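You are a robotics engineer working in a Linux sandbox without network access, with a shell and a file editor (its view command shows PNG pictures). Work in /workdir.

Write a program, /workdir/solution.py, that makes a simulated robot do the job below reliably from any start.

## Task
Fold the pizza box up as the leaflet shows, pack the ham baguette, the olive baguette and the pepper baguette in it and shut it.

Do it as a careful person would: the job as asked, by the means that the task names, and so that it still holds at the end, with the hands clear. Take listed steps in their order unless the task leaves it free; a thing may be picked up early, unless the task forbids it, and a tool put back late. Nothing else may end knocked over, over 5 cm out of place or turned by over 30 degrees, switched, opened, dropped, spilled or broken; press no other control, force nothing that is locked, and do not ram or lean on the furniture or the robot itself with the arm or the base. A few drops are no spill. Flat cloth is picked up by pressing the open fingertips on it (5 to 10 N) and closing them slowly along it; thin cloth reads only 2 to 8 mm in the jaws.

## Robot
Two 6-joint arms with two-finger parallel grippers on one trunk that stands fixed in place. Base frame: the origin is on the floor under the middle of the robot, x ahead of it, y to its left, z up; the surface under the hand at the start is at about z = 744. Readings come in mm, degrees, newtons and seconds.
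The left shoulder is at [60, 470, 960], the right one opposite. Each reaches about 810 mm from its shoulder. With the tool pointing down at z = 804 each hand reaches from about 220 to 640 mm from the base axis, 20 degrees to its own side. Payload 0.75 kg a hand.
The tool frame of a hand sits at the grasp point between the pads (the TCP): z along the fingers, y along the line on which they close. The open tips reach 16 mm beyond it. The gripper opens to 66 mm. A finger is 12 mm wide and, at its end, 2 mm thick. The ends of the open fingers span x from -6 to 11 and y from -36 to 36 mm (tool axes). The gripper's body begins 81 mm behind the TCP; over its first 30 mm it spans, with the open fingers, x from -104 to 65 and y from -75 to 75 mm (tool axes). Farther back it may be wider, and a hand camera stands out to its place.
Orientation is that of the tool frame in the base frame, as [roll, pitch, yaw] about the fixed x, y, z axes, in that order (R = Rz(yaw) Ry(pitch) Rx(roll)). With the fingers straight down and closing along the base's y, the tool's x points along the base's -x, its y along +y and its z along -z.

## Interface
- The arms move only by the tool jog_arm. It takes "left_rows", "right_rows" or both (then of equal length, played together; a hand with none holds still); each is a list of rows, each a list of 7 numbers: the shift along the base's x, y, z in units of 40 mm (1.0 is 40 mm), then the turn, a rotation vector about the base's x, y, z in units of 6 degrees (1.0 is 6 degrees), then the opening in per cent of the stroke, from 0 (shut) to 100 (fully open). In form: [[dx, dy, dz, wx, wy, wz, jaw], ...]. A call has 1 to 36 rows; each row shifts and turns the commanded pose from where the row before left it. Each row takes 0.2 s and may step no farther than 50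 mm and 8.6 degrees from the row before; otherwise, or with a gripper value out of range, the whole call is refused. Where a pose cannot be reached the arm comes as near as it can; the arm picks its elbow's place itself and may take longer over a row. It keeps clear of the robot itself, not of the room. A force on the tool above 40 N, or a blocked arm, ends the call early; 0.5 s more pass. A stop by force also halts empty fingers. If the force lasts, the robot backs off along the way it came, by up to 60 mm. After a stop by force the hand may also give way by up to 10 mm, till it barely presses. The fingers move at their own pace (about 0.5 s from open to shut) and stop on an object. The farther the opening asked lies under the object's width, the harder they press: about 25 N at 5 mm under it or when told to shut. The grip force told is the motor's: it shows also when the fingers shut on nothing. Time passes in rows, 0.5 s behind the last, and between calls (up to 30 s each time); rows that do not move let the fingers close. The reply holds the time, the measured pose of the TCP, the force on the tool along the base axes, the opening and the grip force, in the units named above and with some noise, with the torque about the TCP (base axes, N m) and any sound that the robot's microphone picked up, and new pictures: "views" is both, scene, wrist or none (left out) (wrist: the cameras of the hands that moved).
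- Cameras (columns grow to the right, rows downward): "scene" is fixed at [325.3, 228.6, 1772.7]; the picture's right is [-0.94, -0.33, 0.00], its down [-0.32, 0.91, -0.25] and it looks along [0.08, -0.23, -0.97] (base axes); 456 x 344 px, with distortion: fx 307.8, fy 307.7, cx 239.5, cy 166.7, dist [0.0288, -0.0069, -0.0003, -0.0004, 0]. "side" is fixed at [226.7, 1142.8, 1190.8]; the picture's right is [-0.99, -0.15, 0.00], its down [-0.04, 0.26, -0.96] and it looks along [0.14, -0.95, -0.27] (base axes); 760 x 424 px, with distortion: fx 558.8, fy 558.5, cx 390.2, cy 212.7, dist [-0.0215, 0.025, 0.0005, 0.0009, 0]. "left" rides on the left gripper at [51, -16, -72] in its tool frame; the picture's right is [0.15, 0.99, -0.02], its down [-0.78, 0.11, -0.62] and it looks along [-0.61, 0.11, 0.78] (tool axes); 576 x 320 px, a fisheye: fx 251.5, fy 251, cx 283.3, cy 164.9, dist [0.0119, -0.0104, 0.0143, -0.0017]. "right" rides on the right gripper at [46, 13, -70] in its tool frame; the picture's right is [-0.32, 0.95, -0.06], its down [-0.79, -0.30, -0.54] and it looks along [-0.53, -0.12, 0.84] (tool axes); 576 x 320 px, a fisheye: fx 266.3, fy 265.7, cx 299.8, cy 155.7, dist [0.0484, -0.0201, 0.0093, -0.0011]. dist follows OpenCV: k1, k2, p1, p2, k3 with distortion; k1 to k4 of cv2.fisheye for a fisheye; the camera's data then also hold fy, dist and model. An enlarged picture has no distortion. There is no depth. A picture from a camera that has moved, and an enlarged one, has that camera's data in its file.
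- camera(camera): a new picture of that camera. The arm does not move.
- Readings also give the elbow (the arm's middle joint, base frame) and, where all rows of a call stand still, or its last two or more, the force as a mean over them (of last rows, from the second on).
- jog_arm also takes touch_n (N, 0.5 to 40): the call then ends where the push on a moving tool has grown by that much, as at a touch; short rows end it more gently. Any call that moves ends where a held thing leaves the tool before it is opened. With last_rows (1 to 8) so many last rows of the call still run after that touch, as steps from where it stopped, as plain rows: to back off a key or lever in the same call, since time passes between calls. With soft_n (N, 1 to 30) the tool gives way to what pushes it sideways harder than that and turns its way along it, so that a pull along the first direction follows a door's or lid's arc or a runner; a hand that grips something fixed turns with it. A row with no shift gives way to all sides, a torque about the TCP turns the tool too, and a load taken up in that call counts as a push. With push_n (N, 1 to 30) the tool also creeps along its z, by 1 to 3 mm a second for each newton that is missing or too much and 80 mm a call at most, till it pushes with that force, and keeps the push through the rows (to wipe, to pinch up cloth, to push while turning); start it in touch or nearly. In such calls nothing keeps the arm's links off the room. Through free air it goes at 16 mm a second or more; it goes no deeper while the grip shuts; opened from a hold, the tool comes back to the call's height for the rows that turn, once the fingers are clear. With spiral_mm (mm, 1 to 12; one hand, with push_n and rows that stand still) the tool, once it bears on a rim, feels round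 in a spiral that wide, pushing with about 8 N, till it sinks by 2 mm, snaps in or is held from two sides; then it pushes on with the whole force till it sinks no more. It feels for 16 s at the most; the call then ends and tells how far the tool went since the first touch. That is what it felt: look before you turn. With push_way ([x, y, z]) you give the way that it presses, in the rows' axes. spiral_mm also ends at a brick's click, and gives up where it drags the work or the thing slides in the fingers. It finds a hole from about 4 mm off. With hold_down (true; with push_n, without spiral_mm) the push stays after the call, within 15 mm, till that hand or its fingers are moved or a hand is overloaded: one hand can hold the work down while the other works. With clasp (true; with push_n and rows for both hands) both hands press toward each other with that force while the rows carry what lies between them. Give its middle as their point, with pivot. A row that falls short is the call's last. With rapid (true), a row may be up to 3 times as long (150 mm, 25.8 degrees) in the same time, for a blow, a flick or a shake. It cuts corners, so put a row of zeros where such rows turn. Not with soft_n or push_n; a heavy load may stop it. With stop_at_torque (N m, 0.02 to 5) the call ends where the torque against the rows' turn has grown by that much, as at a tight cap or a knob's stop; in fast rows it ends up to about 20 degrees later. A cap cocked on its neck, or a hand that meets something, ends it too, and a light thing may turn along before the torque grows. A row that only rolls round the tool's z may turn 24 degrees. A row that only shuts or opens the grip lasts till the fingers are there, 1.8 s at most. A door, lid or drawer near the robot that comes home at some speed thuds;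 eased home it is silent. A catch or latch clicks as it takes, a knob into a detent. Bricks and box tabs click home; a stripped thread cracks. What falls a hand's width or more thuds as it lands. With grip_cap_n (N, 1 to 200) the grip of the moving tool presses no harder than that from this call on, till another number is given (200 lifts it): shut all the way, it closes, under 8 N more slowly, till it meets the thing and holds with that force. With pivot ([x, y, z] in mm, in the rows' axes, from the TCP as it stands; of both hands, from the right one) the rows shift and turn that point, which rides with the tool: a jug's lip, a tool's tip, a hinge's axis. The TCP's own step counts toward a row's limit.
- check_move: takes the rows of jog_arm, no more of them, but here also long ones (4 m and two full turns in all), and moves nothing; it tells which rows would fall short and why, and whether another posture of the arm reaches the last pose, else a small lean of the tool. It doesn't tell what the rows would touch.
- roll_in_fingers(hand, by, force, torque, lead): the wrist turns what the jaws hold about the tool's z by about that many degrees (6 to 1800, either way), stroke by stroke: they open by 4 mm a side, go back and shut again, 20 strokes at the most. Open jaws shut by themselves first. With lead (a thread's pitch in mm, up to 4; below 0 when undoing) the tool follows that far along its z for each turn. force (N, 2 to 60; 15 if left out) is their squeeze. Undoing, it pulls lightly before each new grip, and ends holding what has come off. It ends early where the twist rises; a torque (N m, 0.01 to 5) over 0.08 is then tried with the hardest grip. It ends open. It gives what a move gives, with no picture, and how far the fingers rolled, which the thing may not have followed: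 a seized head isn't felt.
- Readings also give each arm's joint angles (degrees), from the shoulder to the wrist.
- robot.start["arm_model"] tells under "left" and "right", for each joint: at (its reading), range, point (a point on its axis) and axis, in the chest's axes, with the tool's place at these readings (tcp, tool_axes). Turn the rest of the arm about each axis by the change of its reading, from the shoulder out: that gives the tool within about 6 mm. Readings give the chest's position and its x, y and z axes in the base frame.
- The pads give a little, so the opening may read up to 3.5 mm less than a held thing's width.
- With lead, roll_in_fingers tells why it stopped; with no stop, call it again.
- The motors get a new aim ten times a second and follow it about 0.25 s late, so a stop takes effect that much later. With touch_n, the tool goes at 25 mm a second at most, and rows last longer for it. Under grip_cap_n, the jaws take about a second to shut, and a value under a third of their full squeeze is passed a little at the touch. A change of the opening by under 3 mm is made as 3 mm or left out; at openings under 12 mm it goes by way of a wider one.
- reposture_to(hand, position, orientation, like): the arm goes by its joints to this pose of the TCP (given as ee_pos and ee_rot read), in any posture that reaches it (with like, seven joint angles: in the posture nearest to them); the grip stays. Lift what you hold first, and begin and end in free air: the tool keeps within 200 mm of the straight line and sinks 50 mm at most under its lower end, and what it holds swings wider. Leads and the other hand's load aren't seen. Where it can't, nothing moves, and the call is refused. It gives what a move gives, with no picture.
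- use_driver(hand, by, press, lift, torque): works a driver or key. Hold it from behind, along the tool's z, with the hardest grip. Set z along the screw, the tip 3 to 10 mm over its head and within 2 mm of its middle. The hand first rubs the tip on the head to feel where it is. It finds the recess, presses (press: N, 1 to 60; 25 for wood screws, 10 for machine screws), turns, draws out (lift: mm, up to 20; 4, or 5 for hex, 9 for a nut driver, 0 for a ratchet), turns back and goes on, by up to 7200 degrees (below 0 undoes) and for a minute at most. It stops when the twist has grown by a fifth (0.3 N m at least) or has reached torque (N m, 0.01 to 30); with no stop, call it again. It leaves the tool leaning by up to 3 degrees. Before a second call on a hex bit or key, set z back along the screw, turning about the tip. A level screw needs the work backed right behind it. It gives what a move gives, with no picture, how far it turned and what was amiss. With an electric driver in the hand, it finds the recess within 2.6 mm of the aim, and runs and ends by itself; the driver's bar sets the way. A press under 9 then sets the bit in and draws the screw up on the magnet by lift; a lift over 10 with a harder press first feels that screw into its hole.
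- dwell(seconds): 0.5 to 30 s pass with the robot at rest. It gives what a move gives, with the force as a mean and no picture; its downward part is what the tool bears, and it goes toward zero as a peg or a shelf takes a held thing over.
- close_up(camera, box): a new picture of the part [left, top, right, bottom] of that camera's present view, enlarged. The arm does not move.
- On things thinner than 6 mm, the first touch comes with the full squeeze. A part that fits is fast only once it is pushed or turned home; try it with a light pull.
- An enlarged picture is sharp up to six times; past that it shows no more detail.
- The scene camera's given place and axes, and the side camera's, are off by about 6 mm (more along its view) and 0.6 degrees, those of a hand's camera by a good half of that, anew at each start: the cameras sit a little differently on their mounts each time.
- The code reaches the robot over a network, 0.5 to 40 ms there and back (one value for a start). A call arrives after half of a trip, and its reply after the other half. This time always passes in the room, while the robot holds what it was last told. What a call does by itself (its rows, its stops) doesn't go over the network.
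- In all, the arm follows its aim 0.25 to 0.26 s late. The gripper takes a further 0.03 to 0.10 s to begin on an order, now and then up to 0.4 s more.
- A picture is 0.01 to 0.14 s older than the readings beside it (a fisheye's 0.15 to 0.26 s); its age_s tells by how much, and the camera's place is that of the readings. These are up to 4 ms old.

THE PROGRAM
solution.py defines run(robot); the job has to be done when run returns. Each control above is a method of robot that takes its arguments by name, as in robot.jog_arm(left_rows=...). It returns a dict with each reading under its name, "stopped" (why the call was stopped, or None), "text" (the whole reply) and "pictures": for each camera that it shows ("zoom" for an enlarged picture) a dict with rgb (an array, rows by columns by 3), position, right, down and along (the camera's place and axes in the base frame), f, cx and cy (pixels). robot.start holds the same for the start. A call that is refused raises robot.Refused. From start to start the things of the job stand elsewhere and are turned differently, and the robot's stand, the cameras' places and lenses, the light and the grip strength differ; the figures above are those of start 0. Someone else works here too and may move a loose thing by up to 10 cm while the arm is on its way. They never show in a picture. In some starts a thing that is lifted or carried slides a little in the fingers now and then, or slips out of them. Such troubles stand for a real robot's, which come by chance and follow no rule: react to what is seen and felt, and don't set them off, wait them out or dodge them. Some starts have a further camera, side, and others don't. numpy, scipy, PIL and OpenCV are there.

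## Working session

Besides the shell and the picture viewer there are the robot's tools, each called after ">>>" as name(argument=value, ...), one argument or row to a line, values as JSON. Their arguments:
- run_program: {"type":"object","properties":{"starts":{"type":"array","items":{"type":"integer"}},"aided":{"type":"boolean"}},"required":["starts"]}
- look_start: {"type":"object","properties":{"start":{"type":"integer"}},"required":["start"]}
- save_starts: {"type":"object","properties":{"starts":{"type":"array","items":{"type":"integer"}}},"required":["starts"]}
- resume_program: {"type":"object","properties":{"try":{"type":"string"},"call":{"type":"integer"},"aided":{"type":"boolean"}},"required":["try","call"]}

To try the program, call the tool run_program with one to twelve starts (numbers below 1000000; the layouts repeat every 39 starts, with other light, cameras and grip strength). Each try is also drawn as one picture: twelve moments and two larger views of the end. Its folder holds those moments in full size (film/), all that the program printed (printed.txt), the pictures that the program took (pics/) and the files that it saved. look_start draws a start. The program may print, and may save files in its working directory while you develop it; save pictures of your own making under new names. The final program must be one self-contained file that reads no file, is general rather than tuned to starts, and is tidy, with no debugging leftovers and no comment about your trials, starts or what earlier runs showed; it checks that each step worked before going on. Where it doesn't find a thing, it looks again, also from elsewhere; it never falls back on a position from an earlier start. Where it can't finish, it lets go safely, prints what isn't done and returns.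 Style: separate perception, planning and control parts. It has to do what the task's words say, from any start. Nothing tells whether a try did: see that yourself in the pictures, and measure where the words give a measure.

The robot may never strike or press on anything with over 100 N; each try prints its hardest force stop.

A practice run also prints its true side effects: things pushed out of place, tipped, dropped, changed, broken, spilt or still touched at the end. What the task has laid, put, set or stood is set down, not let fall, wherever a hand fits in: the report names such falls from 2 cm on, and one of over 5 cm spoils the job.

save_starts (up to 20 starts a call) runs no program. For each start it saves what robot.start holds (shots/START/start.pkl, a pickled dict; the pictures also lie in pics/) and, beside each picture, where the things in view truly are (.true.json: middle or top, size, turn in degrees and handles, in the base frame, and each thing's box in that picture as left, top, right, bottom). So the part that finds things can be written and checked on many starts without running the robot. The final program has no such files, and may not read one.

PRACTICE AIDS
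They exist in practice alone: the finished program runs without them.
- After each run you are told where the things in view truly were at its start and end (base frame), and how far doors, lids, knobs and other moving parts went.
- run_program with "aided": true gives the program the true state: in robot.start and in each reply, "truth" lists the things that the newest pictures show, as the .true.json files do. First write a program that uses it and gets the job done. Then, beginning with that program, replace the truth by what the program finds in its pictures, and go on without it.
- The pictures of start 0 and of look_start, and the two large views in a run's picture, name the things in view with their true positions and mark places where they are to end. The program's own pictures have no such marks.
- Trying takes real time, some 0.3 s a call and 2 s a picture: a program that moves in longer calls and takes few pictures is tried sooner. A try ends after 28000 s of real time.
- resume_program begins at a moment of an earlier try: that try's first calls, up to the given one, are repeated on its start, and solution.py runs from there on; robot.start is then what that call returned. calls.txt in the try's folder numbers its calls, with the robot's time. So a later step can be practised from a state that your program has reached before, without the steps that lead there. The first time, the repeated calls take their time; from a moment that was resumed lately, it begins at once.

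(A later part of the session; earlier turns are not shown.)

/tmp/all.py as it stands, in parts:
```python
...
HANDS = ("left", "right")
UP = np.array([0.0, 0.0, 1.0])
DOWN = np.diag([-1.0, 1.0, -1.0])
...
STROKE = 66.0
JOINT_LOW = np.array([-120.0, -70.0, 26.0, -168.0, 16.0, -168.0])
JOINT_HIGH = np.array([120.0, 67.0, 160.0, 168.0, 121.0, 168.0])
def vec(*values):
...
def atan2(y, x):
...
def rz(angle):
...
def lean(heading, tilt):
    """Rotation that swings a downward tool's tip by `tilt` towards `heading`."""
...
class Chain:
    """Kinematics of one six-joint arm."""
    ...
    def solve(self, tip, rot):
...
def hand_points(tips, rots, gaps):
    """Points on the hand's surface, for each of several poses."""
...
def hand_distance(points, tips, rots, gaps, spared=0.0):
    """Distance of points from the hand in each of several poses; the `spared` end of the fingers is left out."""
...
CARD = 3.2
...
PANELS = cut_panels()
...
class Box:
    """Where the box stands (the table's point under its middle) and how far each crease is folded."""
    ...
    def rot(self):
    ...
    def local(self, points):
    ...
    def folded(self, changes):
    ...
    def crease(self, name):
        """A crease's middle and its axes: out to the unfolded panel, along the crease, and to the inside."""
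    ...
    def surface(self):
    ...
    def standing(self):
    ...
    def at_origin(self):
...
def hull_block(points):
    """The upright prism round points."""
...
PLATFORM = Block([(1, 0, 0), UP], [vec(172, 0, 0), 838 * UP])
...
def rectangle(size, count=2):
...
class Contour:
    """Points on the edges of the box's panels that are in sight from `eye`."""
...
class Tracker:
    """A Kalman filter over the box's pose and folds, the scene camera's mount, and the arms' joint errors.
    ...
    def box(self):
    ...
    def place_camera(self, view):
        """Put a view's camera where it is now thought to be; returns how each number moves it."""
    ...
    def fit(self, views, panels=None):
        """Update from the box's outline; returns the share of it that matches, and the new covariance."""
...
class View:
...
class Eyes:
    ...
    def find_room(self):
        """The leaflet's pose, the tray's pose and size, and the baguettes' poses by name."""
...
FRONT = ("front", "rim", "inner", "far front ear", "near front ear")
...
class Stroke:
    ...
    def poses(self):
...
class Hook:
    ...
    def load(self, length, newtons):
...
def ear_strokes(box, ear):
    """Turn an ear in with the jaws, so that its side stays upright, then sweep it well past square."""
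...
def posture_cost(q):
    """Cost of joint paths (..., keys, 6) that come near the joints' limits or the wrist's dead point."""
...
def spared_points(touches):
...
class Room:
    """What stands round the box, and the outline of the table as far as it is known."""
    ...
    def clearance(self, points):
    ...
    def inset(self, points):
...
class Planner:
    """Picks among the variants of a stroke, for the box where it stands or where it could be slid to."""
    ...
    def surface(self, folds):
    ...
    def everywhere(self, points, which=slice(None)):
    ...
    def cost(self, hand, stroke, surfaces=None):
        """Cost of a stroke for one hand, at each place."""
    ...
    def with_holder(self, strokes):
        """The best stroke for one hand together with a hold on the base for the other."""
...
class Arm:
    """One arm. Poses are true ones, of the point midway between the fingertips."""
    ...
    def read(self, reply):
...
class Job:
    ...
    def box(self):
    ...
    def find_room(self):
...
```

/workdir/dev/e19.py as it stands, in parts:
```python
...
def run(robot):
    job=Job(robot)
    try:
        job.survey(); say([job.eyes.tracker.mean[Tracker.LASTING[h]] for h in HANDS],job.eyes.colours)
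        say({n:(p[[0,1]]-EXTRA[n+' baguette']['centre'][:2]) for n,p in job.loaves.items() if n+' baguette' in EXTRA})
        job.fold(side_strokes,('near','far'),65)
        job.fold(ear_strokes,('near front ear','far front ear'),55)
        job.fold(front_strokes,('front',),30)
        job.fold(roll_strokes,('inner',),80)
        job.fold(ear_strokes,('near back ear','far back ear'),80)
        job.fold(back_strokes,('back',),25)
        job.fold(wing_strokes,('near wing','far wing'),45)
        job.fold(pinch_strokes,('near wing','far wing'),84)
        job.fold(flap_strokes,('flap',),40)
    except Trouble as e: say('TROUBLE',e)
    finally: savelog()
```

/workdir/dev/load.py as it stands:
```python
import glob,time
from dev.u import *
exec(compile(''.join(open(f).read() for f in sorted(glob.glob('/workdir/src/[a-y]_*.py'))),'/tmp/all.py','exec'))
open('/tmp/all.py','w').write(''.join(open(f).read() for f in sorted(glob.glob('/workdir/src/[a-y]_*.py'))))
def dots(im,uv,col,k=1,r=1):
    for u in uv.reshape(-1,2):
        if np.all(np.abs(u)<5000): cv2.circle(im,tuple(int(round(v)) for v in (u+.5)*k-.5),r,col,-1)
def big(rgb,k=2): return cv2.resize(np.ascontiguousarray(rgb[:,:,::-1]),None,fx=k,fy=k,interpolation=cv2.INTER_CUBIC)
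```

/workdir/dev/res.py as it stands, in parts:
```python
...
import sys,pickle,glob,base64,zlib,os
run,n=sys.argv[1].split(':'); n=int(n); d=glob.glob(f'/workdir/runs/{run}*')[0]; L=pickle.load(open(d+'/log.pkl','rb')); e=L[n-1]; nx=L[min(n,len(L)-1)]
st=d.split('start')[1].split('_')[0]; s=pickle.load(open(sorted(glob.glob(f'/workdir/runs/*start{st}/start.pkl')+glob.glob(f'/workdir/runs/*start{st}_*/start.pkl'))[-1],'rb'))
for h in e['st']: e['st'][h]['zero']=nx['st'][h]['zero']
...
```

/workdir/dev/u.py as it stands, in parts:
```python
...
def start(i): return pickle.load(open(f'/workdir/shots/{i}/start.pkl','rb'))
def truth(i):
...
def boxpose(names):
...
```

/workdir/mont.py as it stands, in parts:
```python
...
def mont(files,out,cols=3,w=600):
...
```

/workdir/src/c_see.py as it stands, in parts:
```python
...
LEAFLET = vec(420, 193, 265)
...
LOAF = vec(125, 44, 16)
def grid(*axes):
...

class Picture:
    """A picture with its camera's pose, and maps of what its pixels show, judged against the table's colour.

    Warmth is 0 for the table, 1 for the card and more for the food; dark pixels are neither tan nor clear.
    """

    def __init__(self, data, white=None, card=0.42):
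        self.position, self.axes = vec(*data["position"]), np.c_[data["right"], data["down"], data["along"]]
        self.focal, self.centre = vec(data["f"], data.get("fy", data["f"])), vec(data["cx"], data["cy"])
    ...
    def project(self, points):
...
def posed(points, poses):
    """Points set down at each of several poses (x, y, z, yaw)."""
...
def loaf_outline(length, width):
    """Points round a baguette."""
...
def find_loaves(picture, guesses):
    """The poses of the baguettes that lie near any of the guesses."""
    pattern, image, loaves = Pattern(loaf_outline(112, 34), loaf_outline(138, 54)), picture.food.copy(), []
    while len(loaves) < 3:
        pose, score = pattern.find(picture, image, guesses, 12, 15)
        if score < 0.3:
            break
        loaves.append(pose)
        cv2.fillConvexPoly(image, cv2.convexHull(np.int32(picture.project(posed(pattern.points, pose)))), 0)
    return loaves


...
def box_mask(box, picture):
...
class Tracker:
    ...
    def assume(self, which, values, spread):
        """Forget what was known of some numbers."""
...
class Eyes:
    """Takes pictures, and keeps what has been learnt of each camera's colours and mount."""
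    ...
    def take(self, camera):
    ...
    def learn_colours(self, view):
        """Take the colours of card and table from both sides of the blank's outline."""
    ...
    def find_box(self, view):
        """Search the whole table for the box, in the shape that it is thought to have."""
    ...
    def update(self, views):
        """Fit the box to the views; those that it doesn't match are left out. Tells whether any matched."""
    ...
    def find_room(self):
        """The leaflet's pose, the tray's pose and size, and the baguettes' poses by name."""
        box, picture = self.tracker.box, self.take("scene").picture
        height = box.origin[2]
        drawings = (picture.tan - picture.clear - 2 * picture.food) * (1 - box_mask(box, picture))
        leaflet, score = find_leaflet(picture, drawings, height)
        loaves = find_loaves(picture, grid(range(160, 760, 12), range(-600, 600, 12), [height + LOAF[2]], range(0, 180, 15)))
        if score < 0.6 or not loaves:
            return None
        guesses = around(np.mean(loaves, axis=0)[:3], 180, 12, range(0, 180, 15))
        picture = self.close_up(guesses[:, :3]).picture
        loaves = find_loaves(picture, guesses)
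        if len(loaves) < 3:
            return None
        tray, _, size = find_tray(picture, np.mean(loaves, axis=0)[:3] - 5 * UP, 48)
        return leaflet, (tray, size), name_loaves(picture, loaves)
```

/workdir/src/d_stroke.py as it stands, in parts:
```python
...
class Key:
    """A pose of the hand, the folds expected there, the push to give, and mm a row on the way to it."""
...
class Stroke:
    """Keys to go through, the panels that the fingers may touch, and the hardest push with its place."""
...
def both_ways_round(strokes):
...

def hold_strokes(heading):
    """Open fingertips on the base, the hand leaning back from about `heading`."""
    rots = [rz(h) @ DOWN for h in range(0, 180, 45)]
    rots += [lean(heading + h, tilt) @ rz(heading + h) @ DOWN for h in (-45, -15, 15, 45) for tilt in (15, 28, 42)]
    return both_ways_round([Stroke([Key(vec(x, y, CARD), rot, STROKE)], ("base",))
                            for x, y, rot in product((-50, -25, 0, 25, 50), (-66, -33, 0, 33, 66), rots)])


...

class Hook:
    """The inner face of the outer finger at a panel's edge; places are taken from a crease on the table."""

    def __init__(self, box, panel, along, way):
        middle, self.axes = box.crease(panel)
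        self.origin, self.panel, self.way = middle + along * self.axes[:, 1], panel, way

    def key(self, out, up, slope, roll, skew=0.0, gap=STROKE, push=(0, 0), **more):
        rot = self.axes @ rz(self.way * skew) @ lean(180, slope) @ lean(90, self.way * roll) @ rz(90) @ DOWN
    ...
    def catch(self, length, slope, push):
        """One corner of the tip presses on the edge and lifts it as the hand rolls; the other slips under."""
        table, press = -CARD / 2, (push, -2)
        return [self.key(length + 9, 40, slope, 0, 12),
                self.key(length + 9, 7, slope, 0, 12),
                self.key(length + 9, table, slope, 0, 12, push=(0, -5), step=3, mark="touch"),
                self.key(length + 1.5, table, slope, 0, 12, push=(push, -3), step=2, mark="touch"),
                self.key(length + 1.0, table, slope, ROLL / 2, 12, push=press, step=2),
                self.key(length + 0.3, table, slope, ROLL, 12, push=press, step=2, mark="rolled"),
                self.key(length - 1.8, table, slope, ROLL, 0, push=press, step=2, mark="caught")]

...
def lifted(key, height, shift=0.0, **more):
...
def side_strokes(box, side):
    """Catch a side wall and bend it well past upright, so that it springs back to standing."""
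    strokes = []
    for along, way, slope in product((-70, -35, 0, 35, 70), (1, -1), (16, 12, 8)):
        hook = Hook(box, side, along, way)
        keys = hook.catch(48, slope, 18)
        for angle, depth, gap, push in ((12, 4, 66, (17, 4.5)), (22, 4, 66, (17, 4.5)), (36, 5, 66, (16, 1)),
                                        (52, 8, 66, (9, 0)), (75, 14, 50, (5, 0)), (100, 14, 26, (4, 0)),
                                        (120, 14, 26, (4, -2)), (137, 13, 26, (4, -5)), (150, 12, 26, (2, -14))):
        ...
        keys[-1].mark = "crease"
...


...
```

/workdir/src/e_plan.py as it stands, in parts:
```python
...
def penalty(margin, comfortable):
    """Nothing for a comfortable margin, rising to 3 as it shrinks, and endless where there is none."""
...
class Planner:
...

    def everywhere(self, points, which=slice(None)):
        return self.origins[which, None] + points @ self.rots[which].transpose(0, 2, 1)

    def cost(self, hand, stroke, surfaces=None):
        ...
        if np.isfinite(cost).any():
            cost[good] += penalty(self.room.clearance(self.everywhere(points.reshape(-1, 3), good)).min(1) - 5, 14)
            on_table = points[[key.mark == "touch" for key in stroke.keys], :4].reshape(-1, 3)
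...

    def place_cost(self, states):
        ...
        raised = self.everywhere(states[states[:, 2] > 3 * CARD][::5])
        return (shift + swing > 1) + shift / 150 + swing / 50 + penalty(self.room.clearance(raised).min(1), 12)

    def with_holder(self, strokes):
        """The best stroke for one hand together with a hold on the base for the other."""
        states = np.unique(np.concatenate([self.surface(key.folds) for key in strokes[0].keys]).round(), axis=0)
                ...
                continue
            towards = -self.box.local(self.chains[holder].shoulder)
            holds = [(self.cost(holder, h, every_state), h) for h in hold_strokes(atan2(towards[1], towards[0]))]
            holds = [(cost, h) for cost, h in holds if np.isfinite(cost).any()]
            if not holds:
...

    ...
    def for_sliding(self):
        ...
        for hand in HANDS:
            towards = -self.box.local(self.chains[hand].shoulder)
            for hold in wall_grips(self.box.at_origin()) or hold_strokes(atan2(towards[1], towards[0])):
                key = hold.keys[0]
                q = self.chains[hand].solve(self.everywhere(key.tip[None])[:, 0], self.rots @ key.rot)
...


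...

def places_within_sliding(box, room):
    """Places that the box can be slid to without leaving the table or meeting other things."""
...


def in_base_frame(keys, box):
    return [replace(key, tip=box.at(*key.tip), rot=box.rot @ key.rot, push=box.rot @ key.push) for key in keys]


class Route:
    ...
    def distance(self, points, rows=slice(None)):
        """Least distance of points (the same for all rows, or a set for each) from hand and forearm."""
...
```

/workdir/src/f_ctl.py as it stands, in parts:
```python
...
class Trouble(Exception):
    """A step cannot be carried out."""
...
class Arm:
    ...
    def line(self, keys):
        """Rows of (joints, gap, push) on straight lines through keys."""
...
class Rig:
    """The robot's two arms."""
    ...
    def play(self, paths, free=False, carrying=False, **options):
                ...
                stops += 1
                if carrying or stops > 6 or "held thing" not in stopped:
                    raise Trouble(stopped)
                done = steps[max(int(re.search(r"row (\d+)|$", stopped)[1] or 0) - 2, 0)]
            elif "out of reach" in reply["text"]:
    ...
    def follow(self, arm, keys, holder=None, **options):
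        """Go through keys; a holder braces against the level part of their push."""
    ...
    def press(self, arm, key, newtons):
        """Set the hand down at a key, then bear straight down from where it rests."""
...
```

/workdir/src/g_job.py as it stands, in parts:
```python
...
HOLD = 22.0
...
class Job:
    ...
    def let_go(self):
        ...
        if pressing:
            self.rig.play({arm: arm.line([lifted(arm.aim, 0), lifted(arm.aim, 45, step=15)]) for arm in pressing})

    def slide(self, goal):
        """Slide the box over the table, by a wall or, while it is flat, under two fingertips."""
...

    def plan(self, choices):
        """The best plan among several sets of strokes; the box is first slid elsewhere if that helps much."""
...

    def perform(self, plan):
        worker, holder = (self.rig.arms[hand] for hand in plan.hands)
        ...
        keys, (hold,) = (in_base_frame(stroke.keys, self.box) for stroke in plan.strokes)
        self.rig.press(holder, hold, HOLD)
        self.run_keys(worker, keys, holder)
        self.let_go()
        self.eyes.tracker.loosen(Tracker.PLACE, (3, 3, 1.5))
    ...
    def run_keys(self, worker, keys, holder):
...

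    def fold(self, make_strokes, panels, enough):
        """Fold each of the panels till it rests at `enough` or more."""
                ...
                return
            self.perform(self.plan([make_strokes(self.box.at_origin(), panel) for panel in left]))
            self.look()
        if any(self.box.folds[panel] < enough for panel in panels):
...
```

View /tmp/m.png

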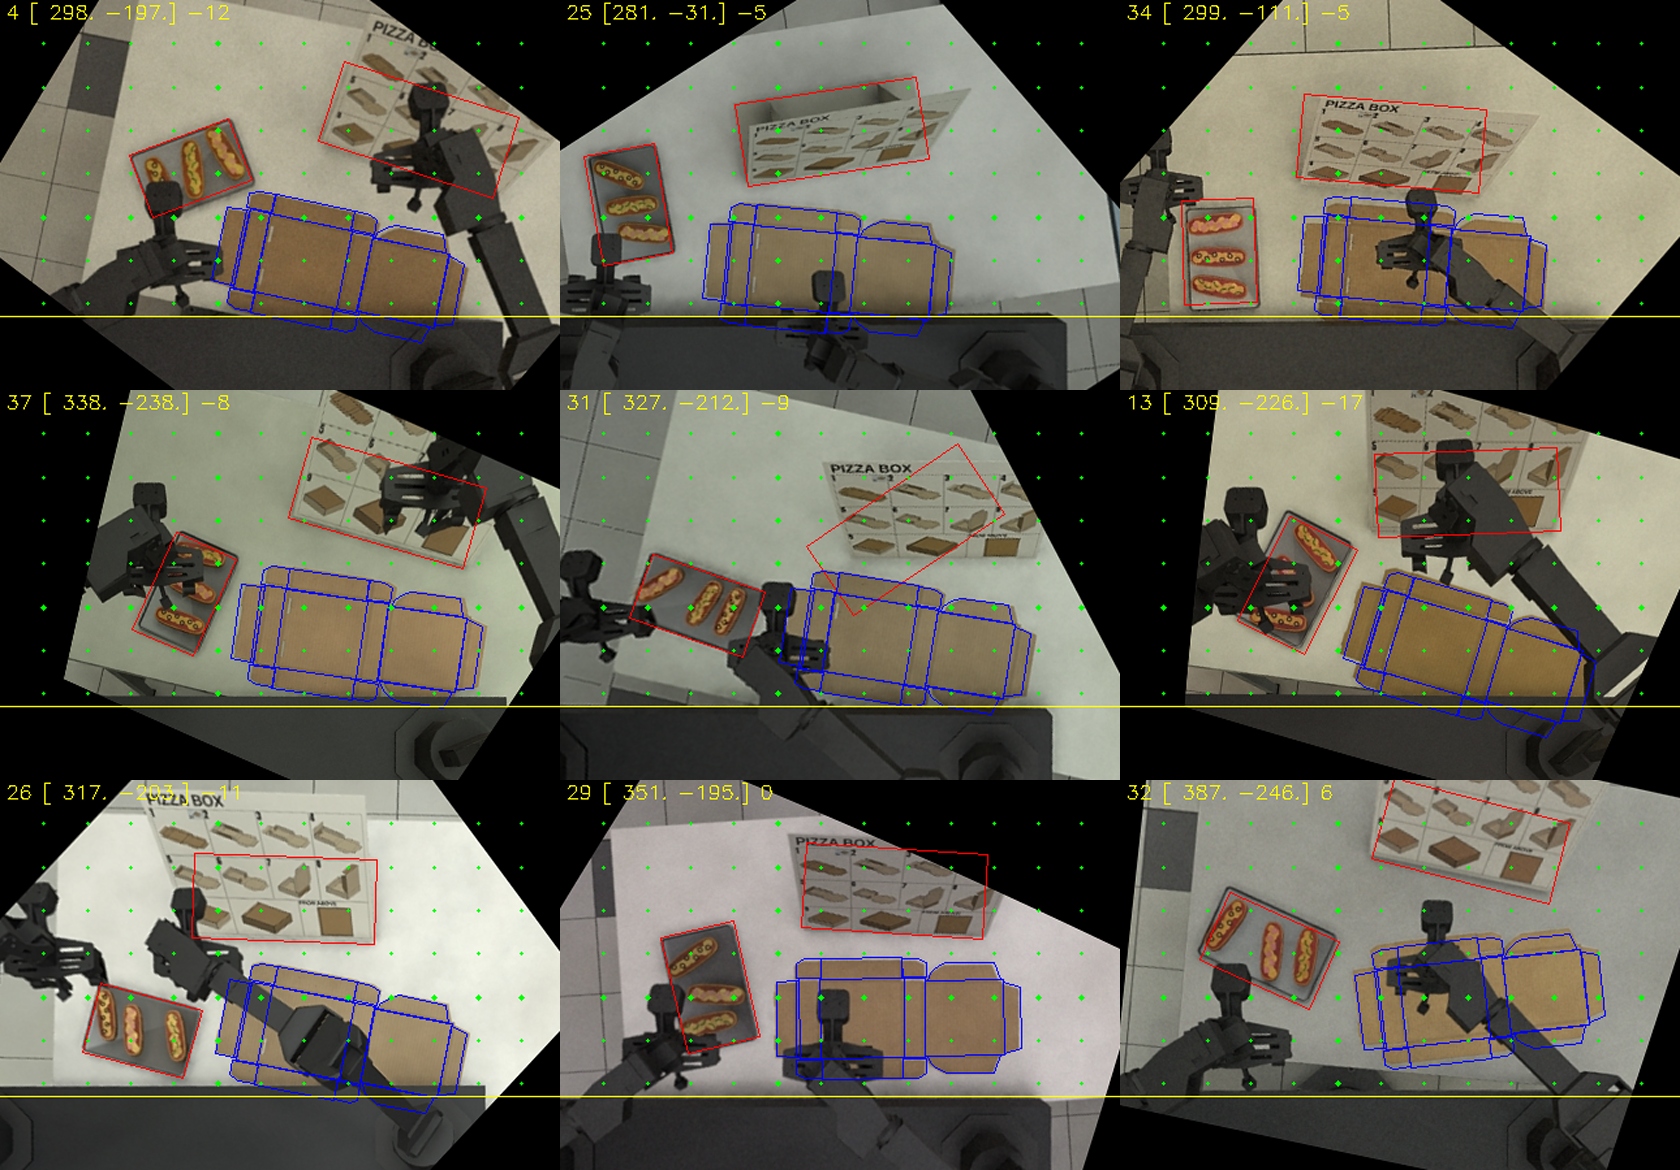

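```bash
cd /workdir && cat > dev/why.py <<'EOF'
exec(open('/workdir/dev/load.py').read())
np.set_printoptions(precision=0)
CH={h:Chain([60,470 if h=='left' else -470,960]) for h in HANDS}
FLAT=dict.fromkeys(PANELS,0.); SIDES=dict(FLAT,far=85,near=85)
TRAYF=dict(FLAT,**{k:89. for k in('far','near',*FRONT)}); EARS=dict(TRAYF,**{'far back ear':87,'near back ear':87}); OPEN=dict(EARS,back=35,flap=51,**{'far wing':92,'near wing':92})
ROOMS=pickle.load(open('/workdir/dev/rooms.pkl','rb'))
def box_of(n,folds=None):
    o,a=boxpose(truth(n)); return Box(o-1.6*UP,np.degrees(a),folds)
def room_of(n):
    t={**ROOMS[n],**truth(n)}; b=box_of(n); P4=lambda k,z=0:vec(*t[k]['centre'][:2],b.origin[2]+z,t[k]['yaw'])
    class E: find_room=lambda s:(P4('leaflet'),(P4('baking tray'),vec(*t['baking tray']['size'][:2],28)),{k:P4(k+' baguette',16) for k in('ham','olive','pepper')})
    j=Job.__new__(Job); j.eyes=E(); j.eyes.tracker=Tracker(CH,[*b.origin,b.yaw]); j.on_table=[]; j.find_room(); j.room.loaves=j.loaves; return j.room
def why(box,room,hand,strokes,show=None):
    P=Planner(CH,room,box); rows=[]
    for i,s in enumerate(strokes):
        tips,rots,gaps=s.poses(); q=CH[hand].solve(P.everywhere(tips)[0],box.rot@rots); pts=hand_points(tips,rots,gaps)
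        sf=np.array([P.surface(k.folds) for k in s.keys]); card=np.where(sf[...,2]>CARD,hand_distance(sf,tips,rots,gaps,spared_points(s.touches)),999).min(1)
        w=box.origin+pts@box.rot.T
        rows.append((min(np.nan_to_num(np.minimum(q-JOINT_LOW,JOINT_HIGH-q),nan=-99).min(),room.clearance(w).min()-5,card.min()-3),i,np.c_[q,tips,gaps,card,pts[:,8:,2].min(1),room.clearance(w).min(1),room.inset(w[:,:4]).min(1)],posture_cost(q),P.cost(hand,s)))
    r=max(rows,key=lambda r:r[0]) if show is None else rows[show]
    print('variant',r[1],'margin',round(r[0]),r[3],r[4],'| q, tip, gap, card, floor, room, inset'); print(np.nan_to_num(r[2],nan=999).round().astype(int))
def costmap(make,folds,yaw=0,room=None,xs=range(280,481,25),ys=range(100,-251,-35),z=742):
    room=room or Room([PLATFORM],hull_block(rectangle(vec(4000,4000,0)))); st=make(Box(np.zeros(3),0,folds)); print('yaw',yaw,'y:',*ys)
    for x in xs:
        ps=[Planner(CH,room,Box(vec(x,y,z),yaw,folds)).with_holder(st) for y in ys]
        print(x,*[f'{p.cost:4.1f}{p.hands[0][0]}' if p.box else '  -  ' for p in ps])
EOF
cat > /tmp/t.py <<'EOF'
exec(open('/workdir/dev/why.py').read())
for yaw in(0,-25): costmap(lambda b:ear_strokes(b,'near front ear'),dict(SIDES,**{'far front ear':77}),yaw,xs=range(290,420,30),ys=range(-75,-280,-25))
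b=Box(vec(340,-175,742),0,dict(SIDES,**{'far front ear':77})); why(b,room_of(29),'left',ear_strokes(b.at_origin(),'near front ear'))
EOF
./py /tmp/t.py
```

```text
yaw 0 y: -75 -100 -125 -150 -175 -200 -225 -250 -275
290   -     -     -     -     -     -     -     -     -  
320   -     -     -     -     -     -     -     -     -  
350  0.0l  0.0l  0.0l  2.1l   -     -     -     -     -  
380  0.0l  0.0l  0.2l   -     -     -     -     -     -  
410  0.0l  0.0l  1.1l   -     -     -     -     -     -  
yaw -25 y: -75 -100 -125 -150 -175 -200 -225 -250 -275
290   -     -     -     -     -     -     -     -     -  
320  1.6l  1.6l  1.5l  1.5l  2.3l  3.5l   -     -     -  
350  0.1l  0.1l  0.1l  0.1l  0.8l   -     -     -     -  
380  0.0l  0.0l  0.0l  0.8l  1.8l   -     -     -     -  
410  0.0l  0.0l  0.8l  0.9l   -     -     -     -     -  
variant 26 margin -3 inf [inf] | q, tip, gap, card, floor, room, inset
[[ -74   67   23    9  103 -163  -94  125   71   40   31   95   24    8]
 [ -74   69   27    9   96 -164  -94  125   26   40   20   50    9    8]
 [ -74   69   27    9   96 -164  -94  125   26    0    8   51    9   27]
 [ -74   67   32   13   92 -146  -83  123   27    0    8   52    9   39]
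 [ -75   64   37   17   86 -128  -73  118   28    0    8   52   10   48]
 [ -75   62   43   20   79 -110  -66  109   29    0    8   53   11   55]
 [ -75   59   48   21   71  -92  -62   99   29    0    8   53   13   60]
 [ -75   57   53   21   64  -73  -62   88   29    0    6   53   13   61]
 [ -75   58   51   20   65  -73  -63   84   29   10    4   53   13   59]
 [ -75   59   49   20   66  -73  -63   80   29   15    4   53   12   59]
 [ -76   60   46   20   67  -72  -64   75   29   20    4   53   12   58]
 [ -76   62   43   20   69  -72  -64   70   29   24    2   53   12   57]
 [ -76   63   40   20   71  -71  -65   65   29   28    2   53   11   56]
 [ -76   60   46   20   67  -72  -64   75   29   40    2   53   12   56]
 [ -75   55   57   21   62  -74  -62   96   29   40    3   53   14   58]
 [ -75   51   55   20   67  -72  -62   96   74   40   27   98   28   58]]
```

```bash
cd /workdir && grep -h "plan \(near\|far\) P=1" runs/050*/out.txt | grep -o "sc[0-9.]*" | sort | uniq -c; python3 - <<'EOF'
def sub(f,*pairs):
    s=open('/workdir/src/'+f).read()
    for a,b in zip(pairs[::2],pairs[1::2]):
        assert s.count(a)==1,(f,s.count(a),a); s=s.replace(a,b)
    open('/workdir/src/'+f,'w').write(s)
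import inspect
open('/workdir/dev/ed.py','w').write('''def sub(f,*pairs):
    f='/workdir/'+(f if '/' in f else 'src/'+f); s=open(f).read()
    for a,b in zip(pairs[::2],pairs[1::2]):
        assert s.count(a)==1,(f,s.count(a),a); s=s.replace(a,b)
    open(f,'w').write(s)
def cut(f,a,b,new):
    f='/workdir/'+(f if '/' in f else 'src/'+f); s=open(f).read(); i=s.index(a); j=s.index(b,i+1) if b else len(s)
    open(f,'w').write(s[:i]+new+s[j:])
''')
EOF
cat > /tmp/e.py <<'EOF'
from ed import *
cut('d_stroke.py','def hold_strokes','class Hook','''def hold_strokes(box, heading):
    """Open fingertips on the base or the flat front strip, the hand leaning back from about `heading`."""
    rots = [rz(h) @ DOWN for h in range(0, 180, 45)]
    rots += [lean(heading + h, tilt) @ rz(heading + h) @ DOWN for h in (-45, -15, 15, 45) for tilt in (15, 28, 42)]
    strip = [150] * (box.folds["front"] < 3 and len(box.standing()) == 2)
    return both_ways_round([Stroke([Key(vec(x, y, CARD), rot, STROKE)], ("base",), float(y in strip))
                            for x, y, rot in product((-50, -25, 0, 25, 50), (-66, -33, 0, 33, 66, *strip), rots)])


def wall_grips(box, height=30):
    """Jaws astride a standing wall, ready to shut on it and hold it upright."""
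    strokes = []
    for wall, along, roll in product(box.standing(), (-60, -30, 0, 30, 60), (-45, -30, -15, 0, 15, 30, 45)):
        middle, axes = box.crease(wall)
        key = Key(middle + axes @ vec(-3.5 * (wall == "front"), along, height), axes @ lean(90, roll) @ rz(-90) @ DOWN,
                  36.0, mark="grip")
        strokes.append(Stroke([key], FRONT if wall == "front" else (wall, wall + " back ear"), abs(roll) / 90))
    return both_ways_round(strokes)


def side_holds(box, _):
    """A side wall held upright: its end keeps the front wall from falling inwards."""
    return wall_grips(box.folded({"front": 0}), 16)


''')
sub('d_stroke.py','''        return [self.key(length + 9, 40, slope, 0, 12),
                self.key(length + 9, 7, slope, 0, 12),
                self.key(length + 9, table,''','''        return [self.key(length + 7, 40, slope, 0, 12),
                self.key(length + 7, 7, slope, 0, 12),
                self.key(length + 7, table,''','product((-70, -35, 0, 35, 70), (1, -1), (16, 12, 8))','product((-75, -38, 0, 38, 75), (1, -1), (16, 12, 8))')
sub('e_plan.py','''penalty(self.room.clearance(self.everywhere(points.reshape(-1, 3), good)).min(1) - 5, 14)''','''2 * penalty(self.room.clearance(self.everywhere(points.reshape(-1, 3), good)).min(1) + 2, 20)''',
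'def with_holder(self, strokes):','def with_holder(self, strokes, make_holds):','''together with a hold on the base for the other''','''together with a hold for the other''',
'''            towards = -self.box.local(self.chains[holder].shoulder)
            holds = [(self.cost(holder, h, every_state), h) for h in hold_strokes(atan2(towards[1], towards[0]))]
''','''            holds = [(self.cost(holder, h, every_state), h) for h in make_holds(self.box.at_origin(), self.heading(holder))]
''','''            towards = -self.box.local(self.chains[hand].shoulder)
            for hold in wall_grips(self.box.at_origin()) or hold_strokes(atan2(towards[1], towards[0])):
''','''            for hold in wall_grips(self.box.at_origin()) or hold_strokes(self.box, self.heading(hand)):
''','''    def everywhere(self''','''    def heading(self, hand):
        x, y, _ = self.box.local(self.chains[hand].shoulder)
        return atan2(-y, -x)

    def everywhere(self''')
cut('e_plan.py','def places_within_sliding','def in_base_frame','''def places_within_sliding(box, room, fineness):
    """Places that the box can be slid to without leaving the table or meeting other things."""
    shape = box.at_origin().surface()[::2]
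    least = [min(8 / fineness, block.distance(box.origin + shape @ box.rot.T).min()) for block in room.blocks]
    shifts = grid(np.arange(-144, 145, 12 / fineness), np.arange(-96, 241, 24 / fineness), [0])
    shifts = shifts[room.inset(box.origin + shifts) > min(45, room.inset(box.origin) - 1)]
    places = []
    for swing in np.arange(-63, 64, 9 / fineness) if box.standing() else [0]:
        free = np.full(len(shifts), abs(box.yaw + swing) < max(45, abs(box.yaw) + 1))
        for part in (1, 0.66, 0.33):
            points = box.origin + part * shifts[free, None] + shape @ rz(box.yaw + part * swing).T
            free[free] = np.all([b.distance(points).min(1) >= d - 0.1 for b, d in zip(room.blocks, least)], axis=0)
        places += [Box(box.origin + shift, box.yaw + swing, box.folds) for shift in shifts[free]]
    return places[::len(places) // 2500 + 1]


''')
sub('e_plan.py','penalty(self.room.clearance(raised).min(1), 12)','penalty(self.room.clearance(raised).min(1) + 2, 12)')
cut('g_job.py','    def plan(self','    def perform','''    def plan(self, choose):
        """The plan that `choose` makes with a planner; the box is first slid elsewhere if that helps much."""
        def best(fineness):
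            places = fineness and places_within_sliding(self.box, self.room, fineness)
            return choose(Planner(self.rig.chains, self.room, self.box, places))

        for good_enough in (3.2, 5, 8, 12, np.inf):
            here = best(0)
            if here.cost <= good_enough:
                break
            elsewhere = best(1)
            if elsewhere.cost > 6:
                elsewhere = min(elsewhere, best(3), key=lambda plan: plan.cost)
            if not elsewhere.cost < here.cost - 0.5:
                break
            self.slide(elsewhere.box)
        if not np.isfinite(here.cost):
            raise Trouble("the hands find no room for the next step")
        return here

''')
sub('g_job.py','def fold(self, make_strokes, panels, enough):','def fold(self, make_strokes, panels, enough, make_holds=hold_strokes):',
'''            self.perform(self.plan([make_strokes(self.box.at_origin(), panel) for panel in left]))
''','''            self.perform(self.plan(lambda planner: min(
                (planner.with_holder(make_strokes(self.box.at_origin(), panel), make_holds) for panel in left),
                key=lambda plan: plan.cost)))
''','''        self.rig.press(holder, hold, HOLD)
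        self.run_keys(worker, keys, holder)
''','''        if hold.mark == "grip":
            grip = replace(hold, gap=0.0)
            self.rig.follow(holder, [hold, grip, grip, grip, replace(grip, push=-12 * UP)])
        else:
            self.rig.press(holder, hold, HOLD)
        self.run_keys(worker, keys, holder)
''','''arm.line([lifted(arm.aim, 0), lifted(arm.aim, 45, step=15)]) for arm in pressing})''','''arm.line([lifted(arm.aim, 0), *(lifted(arm.aim, height, step=15, gap=max(arm.gap, 36))
                                                               for height in (0, 0, 0, 45))]) for arm in pressing})''')
sub('f_ctl.py','''stops > 6 or''','''stops > 12 or''','''[1] or 0) - 2, 0)]''','''[1] or 0) - 1, 0)]''')
sub('c_see.py','''        drawings = (picture.tan - picture.clear - 2 * picture.food) * (1 - box_mask(box, picture))
        leaflet, score = find_leaflet(picture, drawings, height)
        loaves = find_loaves(picture, grid(range(160, 760, 12), range(-600, 600, 12), [height + LOAF[2]], range(0, 180, 15)))
        if score < 0.6 or not loaves:
''','''        loaves = find_loaves(picture, grid(range(160, 760, 12), range(-600, 600, 12), [height + LOAF[2]], range(0, 180, 15)))
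        others = box_mask(box, picture)
        for loaf in loaves:
            paint(others, picture.project(posed(loaf_outline(150, 70), loaf)), 1)
        leaflet, score = find_leaflet(picture, (picture.tan - picture.clear) * (1 - others), height)
        if score < 0.9 or not loaves:
''','''        cv2.fillConvexPoly(image, cv2.convexHull(np.int32(picture.project(posed(pattern.points, pose)))), 0)
''','''        paint(image, picture.project(posed(pattern.points, pose)), 0)
''','''class Picture:''','''def paint(image, pixels, value):
    cv2.fillConvexPoly(image, cv2.convexHull(np.int32(pixels.round())), value)


class Picture:''')
sub('dev/why.py','.with_holder(st)','.with_holder(st,holds)','z=742):','z=742,holds=hold_strokes):')
EOF
./py /tmp/e.py; cat > /tmp/t.py <<'EOF'
exec(open('/workdir/dev/load.py').read())
R=pickle.load(open('/workdir/dev/rooms.pkl','rb'))
for i in range(39):
    s=start(i); t=truth(i)
    class Rb: start=s
    rig=Rig(Rb); rig.call=lambda *a,**k:dict(pictures=dict(s['pictures'],zoom=s['pictures']['scene']))
    e=Eyes(rig); v=e.take('scene'); assert e.find_box(v) and e.update([v]); e.learn_colours(v); o,a=boxpose(t)
    T=e.tracker=Tracker(rig.chains,[*o-1.6*UP,np.degrees(a)]); T.assume(T.POSE,T.mean[:4].copy(),.1); e.update([v])
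    G={}; fl=globals().setdefault('FL',find_leaflet); fo=globals().setdefault('FO',find_loaves)
    find_leaflet=lambda *a:G.setdefault('l',fl(*a)); find_loaves=lambda *a:G.setdefault('n',fo(*a)); r=e.find_room(); l,sc=G['l']
    old=R[i]['leaflet']; far=[min(np.linalg.norm(b[:2]-t[k+' baguette']['centre'][:2]) for k in('ham','olive','pepper')) for b in G['n']]
    print(i,round(sc,1),len(far),round(max(far)),'MOVED' if np.linalg.norm(l[:2]-old['centre'][:2])>15 else '',*(np.round(l[[0,1,3]]-[*t['leaflet']['centre'][:2],t['leaflet']['yaw']]) if 'leaflet' in t else []),end='; ')
    R[i]['leaflet']=dict(name='leaflet',centre=list(l[:3]),size=list(LEAFLET),yaw=l[3])
pickle.dump(R,open('/workdir/dev/rooms.pkl','wb'))
EOF
./py /tmp/t.py; sed -i "s/('inner',),80)/('inner',),80,side_holds)/" dev/e19.py; ./mk dev/e19.py; ./dryall 4 25 34 37 31 13 26 29 32 0
```

```text
      6 sc0.0
      1 sc0.5
0 1.7 2 5 ; 1 2.0 3 2 ; 2 1.9 3 3 ; 3 1.8 3 8 ; 4 0.8 3 8  2.0 -4.0 -0.0; 5 1.7 3 6 ; 6 1.5 3 4 ; 7 1.8 3 1 MOVED; 8 1.6 2 3 ; 9 1.7 3 2 ; 10 1.3 3 3 MOVED 6.0 2.0 -0.0; 11 1.5 3 2 ; 12 1.7 3 5 ; 13 1.0 2 2 ; 14 1.7 3 5 ; 15 1.9 3 3 ; 16 1.9 3 3 MOVED; 17 1.3 3 3 MOVED; 18 1.8 3 3 MOVED; 19 1.4 3 1 ; 20 1.5 3 4  2.0 -11.0 1.0; 21 1.7 3 4 ; 22 1.3 3 3 ; 23 1.7 3 1 ; 24 1.4 3 3 ; 25 1.9 3 2 ; 26 1.9 3 1 MOVED 0.0 0.0 0.0; 27 1.3 3 4 ; 28 1.7 3 4 ; 29 1.5 3 3 ; 30 2.0 3 3 MOVED; 31 1.9 3 9 MOVED; 32 1.5 3 3 ; 33 2.0 3 3 ; 34 1.5 3 2  -1.0 -2.0 -0.0; 35 2.0 3 2 MOVED; 36 1.6 2 9  -3.0 -4.0 -2.0; 37 1.4 3 2  -1.0 10.0 -4.0; 38 2.0 3 5 ; 4: near:None near:None | TROUBLE the hands find no room for the next step 90 s; cpu 26
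25: near:16.4 near:7.0 near:5.4 ear:1.4 | TypeError: can't multiply sequence by non-int of type 'numpy.bool' non-int of type 'numpy.bool'
34: near:10.8 near:8.4 near:6.8 near:6.8 ear:1.6 | TypeError: can't multiply sequence by non-int of type 'numpy.bool' non-int of type 'numpy.bool'
37: near:None near:None | TROUBLE the hands find no room for the next step 90 s; cpu 16
31: near:4.9 ear:3.4 ear:2.3 ear:3.6 front:3.3 | TypeError: can't multiply sequence by non-int of type 'numpy.bool' non-int of type 'numpy.bool'
13: near:4.9 ear:4.4 front:1.8 front:3.3 | TypeError: can't multiply sequence by non-int of type 'numpy.bool' non-int of type 'numpy.bool'
26: near:5.4 front:2.5 | TypeError: can't multiply sequence by non-int of type 'numpy.bool' non-int of type 'numpy.bool'
29: near:5.1 ear:2.9 front:2.0 front:3.3 | TypeError: can't multiply sequence by non-int of type 'numpy.bool' non-int of type 'numpy.bool'
32: near:7.3 near:5.2 ear:3.6 ear:2.3 front:1.6 front:2.6 | TypeError: can't multiply sequence by non-int of type 'numpy.bool' non-int of type 'numpy.bool'
0: near:3.0 | TypeError: can't multiply sequence by non-int of type 'numpy.bool' non-int of type 'numpy.bool'
```

```bash
cd /workdir && cat > /tmp/e.py <<'EOF'
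from ed import *
sub('d_stroke.py','''strip = [150] * (box.folds["front"] < 3 and len(box.standing()) == 2)''','''strip = [150] if box.folds["front"] < 5 and len(box.standing()) == 2 else []''')
EOF
./py /tmp/e.py; cat > /tmp/t.py <<'EOF'
exec(open('/workdir/dev/why.py').read())
F=dict(FLAT,far=87)
for yaw in(10,-15,-40): costmap(lambda b:side_strokes(b,'near'),F,yaw,xs=range(340,470,25),ys=range(-50,-330,-25))
b=Box(vec(400,-200,742),-15,F); why(b,room_of(37),'right',side_strokes(b.at_origin(),'near'))
EOF
./py /tmp/t.py
```

```text
yaw 10 y: -50 -75 -100 -125 -150 -175 -200 -225 -250 -275 -300 -325
340   -     -     -     -     -     -     -     -     -     -     -     -  
365   -     -     -     -     -     -     -     -     -     -     -     -  
390  5.1r  6.5l  9.2l 10.0r  9.1r  9.7r 10.8r   -     -     -     -     -  
415  2.0l  2.1l  4.1l  5.6l  7.8r  7.2r  8.6r   -     -     -     -     -  
440  1.8l  3.1l  3.3l  6.3r  7.4r  7.8r   -     -     -     -     -     -  
465  1.8l  3.4l  4.0l  4.8r  5.1r   -     -     -     -     -     -     -  
yaw -15 y: -50 -75 -100 -125 -150 -175 -200 -225 -250 -275 -300 -325
340   -     -     -     -     -     -     -     -     -     -     -     -  
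365  7.3l  6.6l  5.7l  5.3l  5.1l  5.1l  8.6l   -     -     -     -     -  
390  2.6r  3.3r  3.4l  2.4l  2.9l  3.3l   -     -     -     -     -     -  
415  1.3r  1.6r  2.2l  2.1l  3.2l  3.6l   -     -     -     -     -     -  
440  1.4r  2.4l  2.4l  2.0l  3.5l  5.2l   -     -     -     -     -     -  
465  2.0l  2.3l  2.7l  3.1l  4.2l   -     -     -     -     -     -     -  
yaw -40 y: -50 -75 -100 -125 -150 -175 -200 -225 -250 -275 -300 -325
340   -     -     -     -     -     -     -     -     -     -     -     -  
365  3.3l  2.6l  2.6l  2.9l  2.6l  2.6l  4.6l   -     -     -     -     -  
390  2.2l  2.2l  2.0l  2.0l  2.0l  3.4l   -     -     -     -     -     -  
415  2.0l  2.2l  1.9l  2.0l  2.4l   -     -     -     -     -     -     -  
440  2.1l  2.0l  2.0l  2.1l  5.3l   -     -     -     -     -     -     -  
465  2.0l  2.0l  2.5l  5.9l   -     -     -     -     -     -     -     -  
variant 38 margin 21 0.0 [0.] | q, tip, gap, card, floor, room, inset
[[  58   25  108  -10   43  -22 -113   39   46   66  119   71   39   52]
 [  58   29  109  -11   38  -20 -113   39   13   66  110   38   36   52]
 [  58   30  109  -12   37  -20 -113   39    5   66  110   29   36   52]
 [  57   31  109  -12   37  -21 -108   39    5   66  105   29   41   57]
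 [  60   35   99  -15   52  -16 -107   39    6   66  108   27   42   58]
 [  62   42   89  -17   66  -14 -107   39    7   66  116   23   41   58]
 [  60   42   88  -14   69   -7 -105   32    7   66  120   23   41   59]
 [  60   41   88  -14   70   -7 -106   32   13   66   41   30   43   59]
 [  59   41   88  -14   71   -7 -103   32   21   66   41   38   49   61]
 [  59   40   87  -14   72   -8  -98   32   30   66   41   47   58   66]
 [  58   39   86  -14   73   -9  -88   32   37   66   40   54   66   76]
 [  57   40   85  -14   73  -11  -78   32   40   50   36   57   68   94]
 [  56   40   85  -14   74  -11  -75   32   39   26   37   59   67  109]
 [  55   41   84  -15   73  -12  -63   32   36   26   39   55   64  120]
 [  54   42   83  -15   73  -13  -54   32   31   26   41   50   59  129]
 [  53   43   82  -15   73  -13  -49   32   25   26   43   44   53  135]
 [  55   41   84  -15   74  -12  -62   32   38   26   40   57   66  121]
 [  57   39   86  -14   74  -10  -82   32   41   26   38   61   70  102]
 [  58   35   85  -14   79  -11  -90   32   81   26   62  101   75   94]]
```

```bash
cd /workdir && cat > /tmp/e.py <<'EOF'
from ed import *
sub('d_stroke.py','''strip = [150] if box.folds["front"] < 5 and len(box.standing()) == 2 else []''','''strip = [96, 135] if box.folds["front"] < 5 and box.standing() else []''','float(y in strip))','max(y - 80, 0) / 40)')
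EOF
./py /tmp/e.py; cat > /tmp/t.py <<'EOF'
exec(open('/workdir/dev/why.py').read())
F=dict(FLAT,far=87)
for yaw in(0,-20): costmap(lambda b:side_strokes(b,'near'),F,yaw,xs=range(365,450,25),ys=range(-150,-330,-25))
EOF
./py /tmp/t.py;  ./mk dev/e19.py; ./dryall 4 25 34 37 31 13 26 29 32 0
```

```text
yaw 0 y: -150 -175 -200 -225 -250 -275 -300 -325
365   -     -     -     -     -     -     -     -  
390  6.0l 10.3r 11.2r 12.5r 12.7r 15.1r   -     -  
415  4.3l  9.4r  9.4r 10.3r 11.3r 14.2r   -     -  
440  7.5r  9.0r  9.8r 10.0r 12.4r   -     -     -  
yaw -20 y: -150 -175 -200 -225 -250 -275 -300 -325
365  4.6l  4.4l  4.8l   -     -     -     -     -  
390  2.1l  3.4l  4.5l 29.1r   -     -     -     -  
415  2.1l  3.3l 11.2r   -     -     -     -     -  
440  3.1l  3.8l   -     -     -     -     -     -  
4: near:27.8 near:23.1 near:None near:24.9 near:23.5 near:22.8 near:None near:24.9 ear:5.5 ear:2.5 ear:1.6 ear:4.5 ear:3.8 ear:4.5 wing:2.9 |  549 s; cpu 82
25: near:13.6 near:7.0 near:5.4 ear:1.4 ear:4.1 ear:3.6 ear:4.1 lid:2.3 wing:2.7 |  507 s; cpu 66
34: near:10.8 near:8.2 near:6.7 near:6.7 ear:1.5 front:2.5 ear:5.4 ear:4.1 ear:5.4 wing:2.8 wing:2.9 |  527 s; cpu 65
37: near:19.4 near:16.9 near:24.5 near:17.0 near:19.4 near:19.4 ear:5.9 front:2.0 front:3.9 ear:4.1 ear:3.4 ear:4.1 wing:3.4 |  530 s; cpu 62
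31: near:4.9 ear:4.6 ear:2.3 ear:4.2 front:3.1 ear:3.4 wing:3.1 |  519 s; cpu 23
13: near:4.9 ear:5.7 front:1.8 front:3.3 ear:4.3 ear:4.0 ear:4.3 wing:3.1 |  528 s; cpu 25
26: near:5.4 ear:3.7 ear:2.5 ear:3.5 front:3.0 ear:4.7 ear:3.5 ear:4.7 ear:5.0 wing:2.7 wing:3.4 |  522 s; cpu 25
29: near:5.1 ear:4.6 ear:3.8 front:3.2 ear:3.5 wing:3.1 |  513 s; cpu 19
32: near:7.3 near:5.2 ear:3.6 ear:2.3 front:1.6 front:2.6 ear:5.4 ear:4.0 ear:5.4 wing:3.0 |  521 s; cpu 63
0: near:3.0 ear:4.3 lid:1.7 wing:2.7 |  502 s; cpu 28
```

```bash
cd /workdir && cat > dev/rec.py <<'EOF'
exec(open('/workdir/dev/load.py').read())
def records(run):
    d=glob.glob(f'/workdir/runs/{run}')[0]; f=open(d+'/views.pkl','rb'); st=d.split('start')[1].split('_')[0]
    s=pickle.load(open(sorted(glob.glob(f'/workdir/runs/*start{st}/start.pkl'))[-1],'rb')); ch={h:Arm(h,s).chain for h in HANDS}; out=[]
    while 1:
        try: out.append(dict(pickle.load(f),chains=ch))
        except EOFError: return out
def setup(r):
    T=Tracker(r['chains'],np.zeros(4)); T.mean,T.cov=r['mean'].copy(),r['cov'].copy(); V=[]
    for cam,raw,col,mount,q in r['views']:
        data=dict(raw,rgb=cv2.imdecode(raw['rgb'],1)); v=View(cam,Picture(data,*col),mount,q); v.rgb=data['rgb']; T.place_camera(v); V.append(v)
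    return T,V
def draw(T,v,k=1,text=''):
    T.place_camera(v); im=big(v.rgb,k); c=Contour(T.box,v.picture.position); u=v.picture.project(c.points)
    dots(im,u[c.against_table],(255,0,0),k); dots(im,u[~c.against_table],(0,0,255),k); cv2.putText(im,text,(4,16),0,.55,(0,255,255),1); return im
EOF
cat > /tmp/t.py <<'EOF'
exec(open('/workdir/dev/rec.py').read())
R=records('050_start21'); ims=[]; prev=R[0]['TF']
for r in R:
    ch=[n for n in PANELS if abs(r['TF'][n]-prev[n])>12]; prev=r['TF']
    if ch:
        T,V=setup(r); T.fit(V); print(r['n'],{n:round(prev[n]) for n in ch},V[0].rgb.shape)
        if len(ims)<100: ims+=[cv2.resize(draw(T,v,1,str(r['n'])),(576,380)) for v in V]
mont([im for k in(2,4,5,7,8,10,12,13) for im in ims[3*k:3*k+3]],'/tmp/m.png',6,330)
EOF
./py /tmp/t.py
```

```text
69 {'far': 94, 'far front ear': -40, 'far back ear': -40} (347, 456, 3)
99 {'near': 88, 'near front ear': -16, 'near back ear': -16} (347, 456, 3)
114 {'near front ear': 73} (347, 456, 3)
138 {'far front ear': 78} (347, 456, 3)
156 {'front': 33, 'rim': 14} (347, 456, 3)
189 {'front': 90, 'rim': 80, 'inner': 99, 'near front ear': 90} (347, 456, 3)
206 {'far back ear': 87} (347, 456, 3)
228 {'near back ear': 88} (347, 456, 3)
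254 {'back': 35} (347, 456, 3)
269 {'near wing': 71} (347, 456, 3)
285 {'far wing': 71} (347, 456, 3)
302 {'near wing': 90} (347, 456, 3)
343 {'far wing': 95} (347, 456, 3)
358 {'flap': 51} (347, 456, 3)
```

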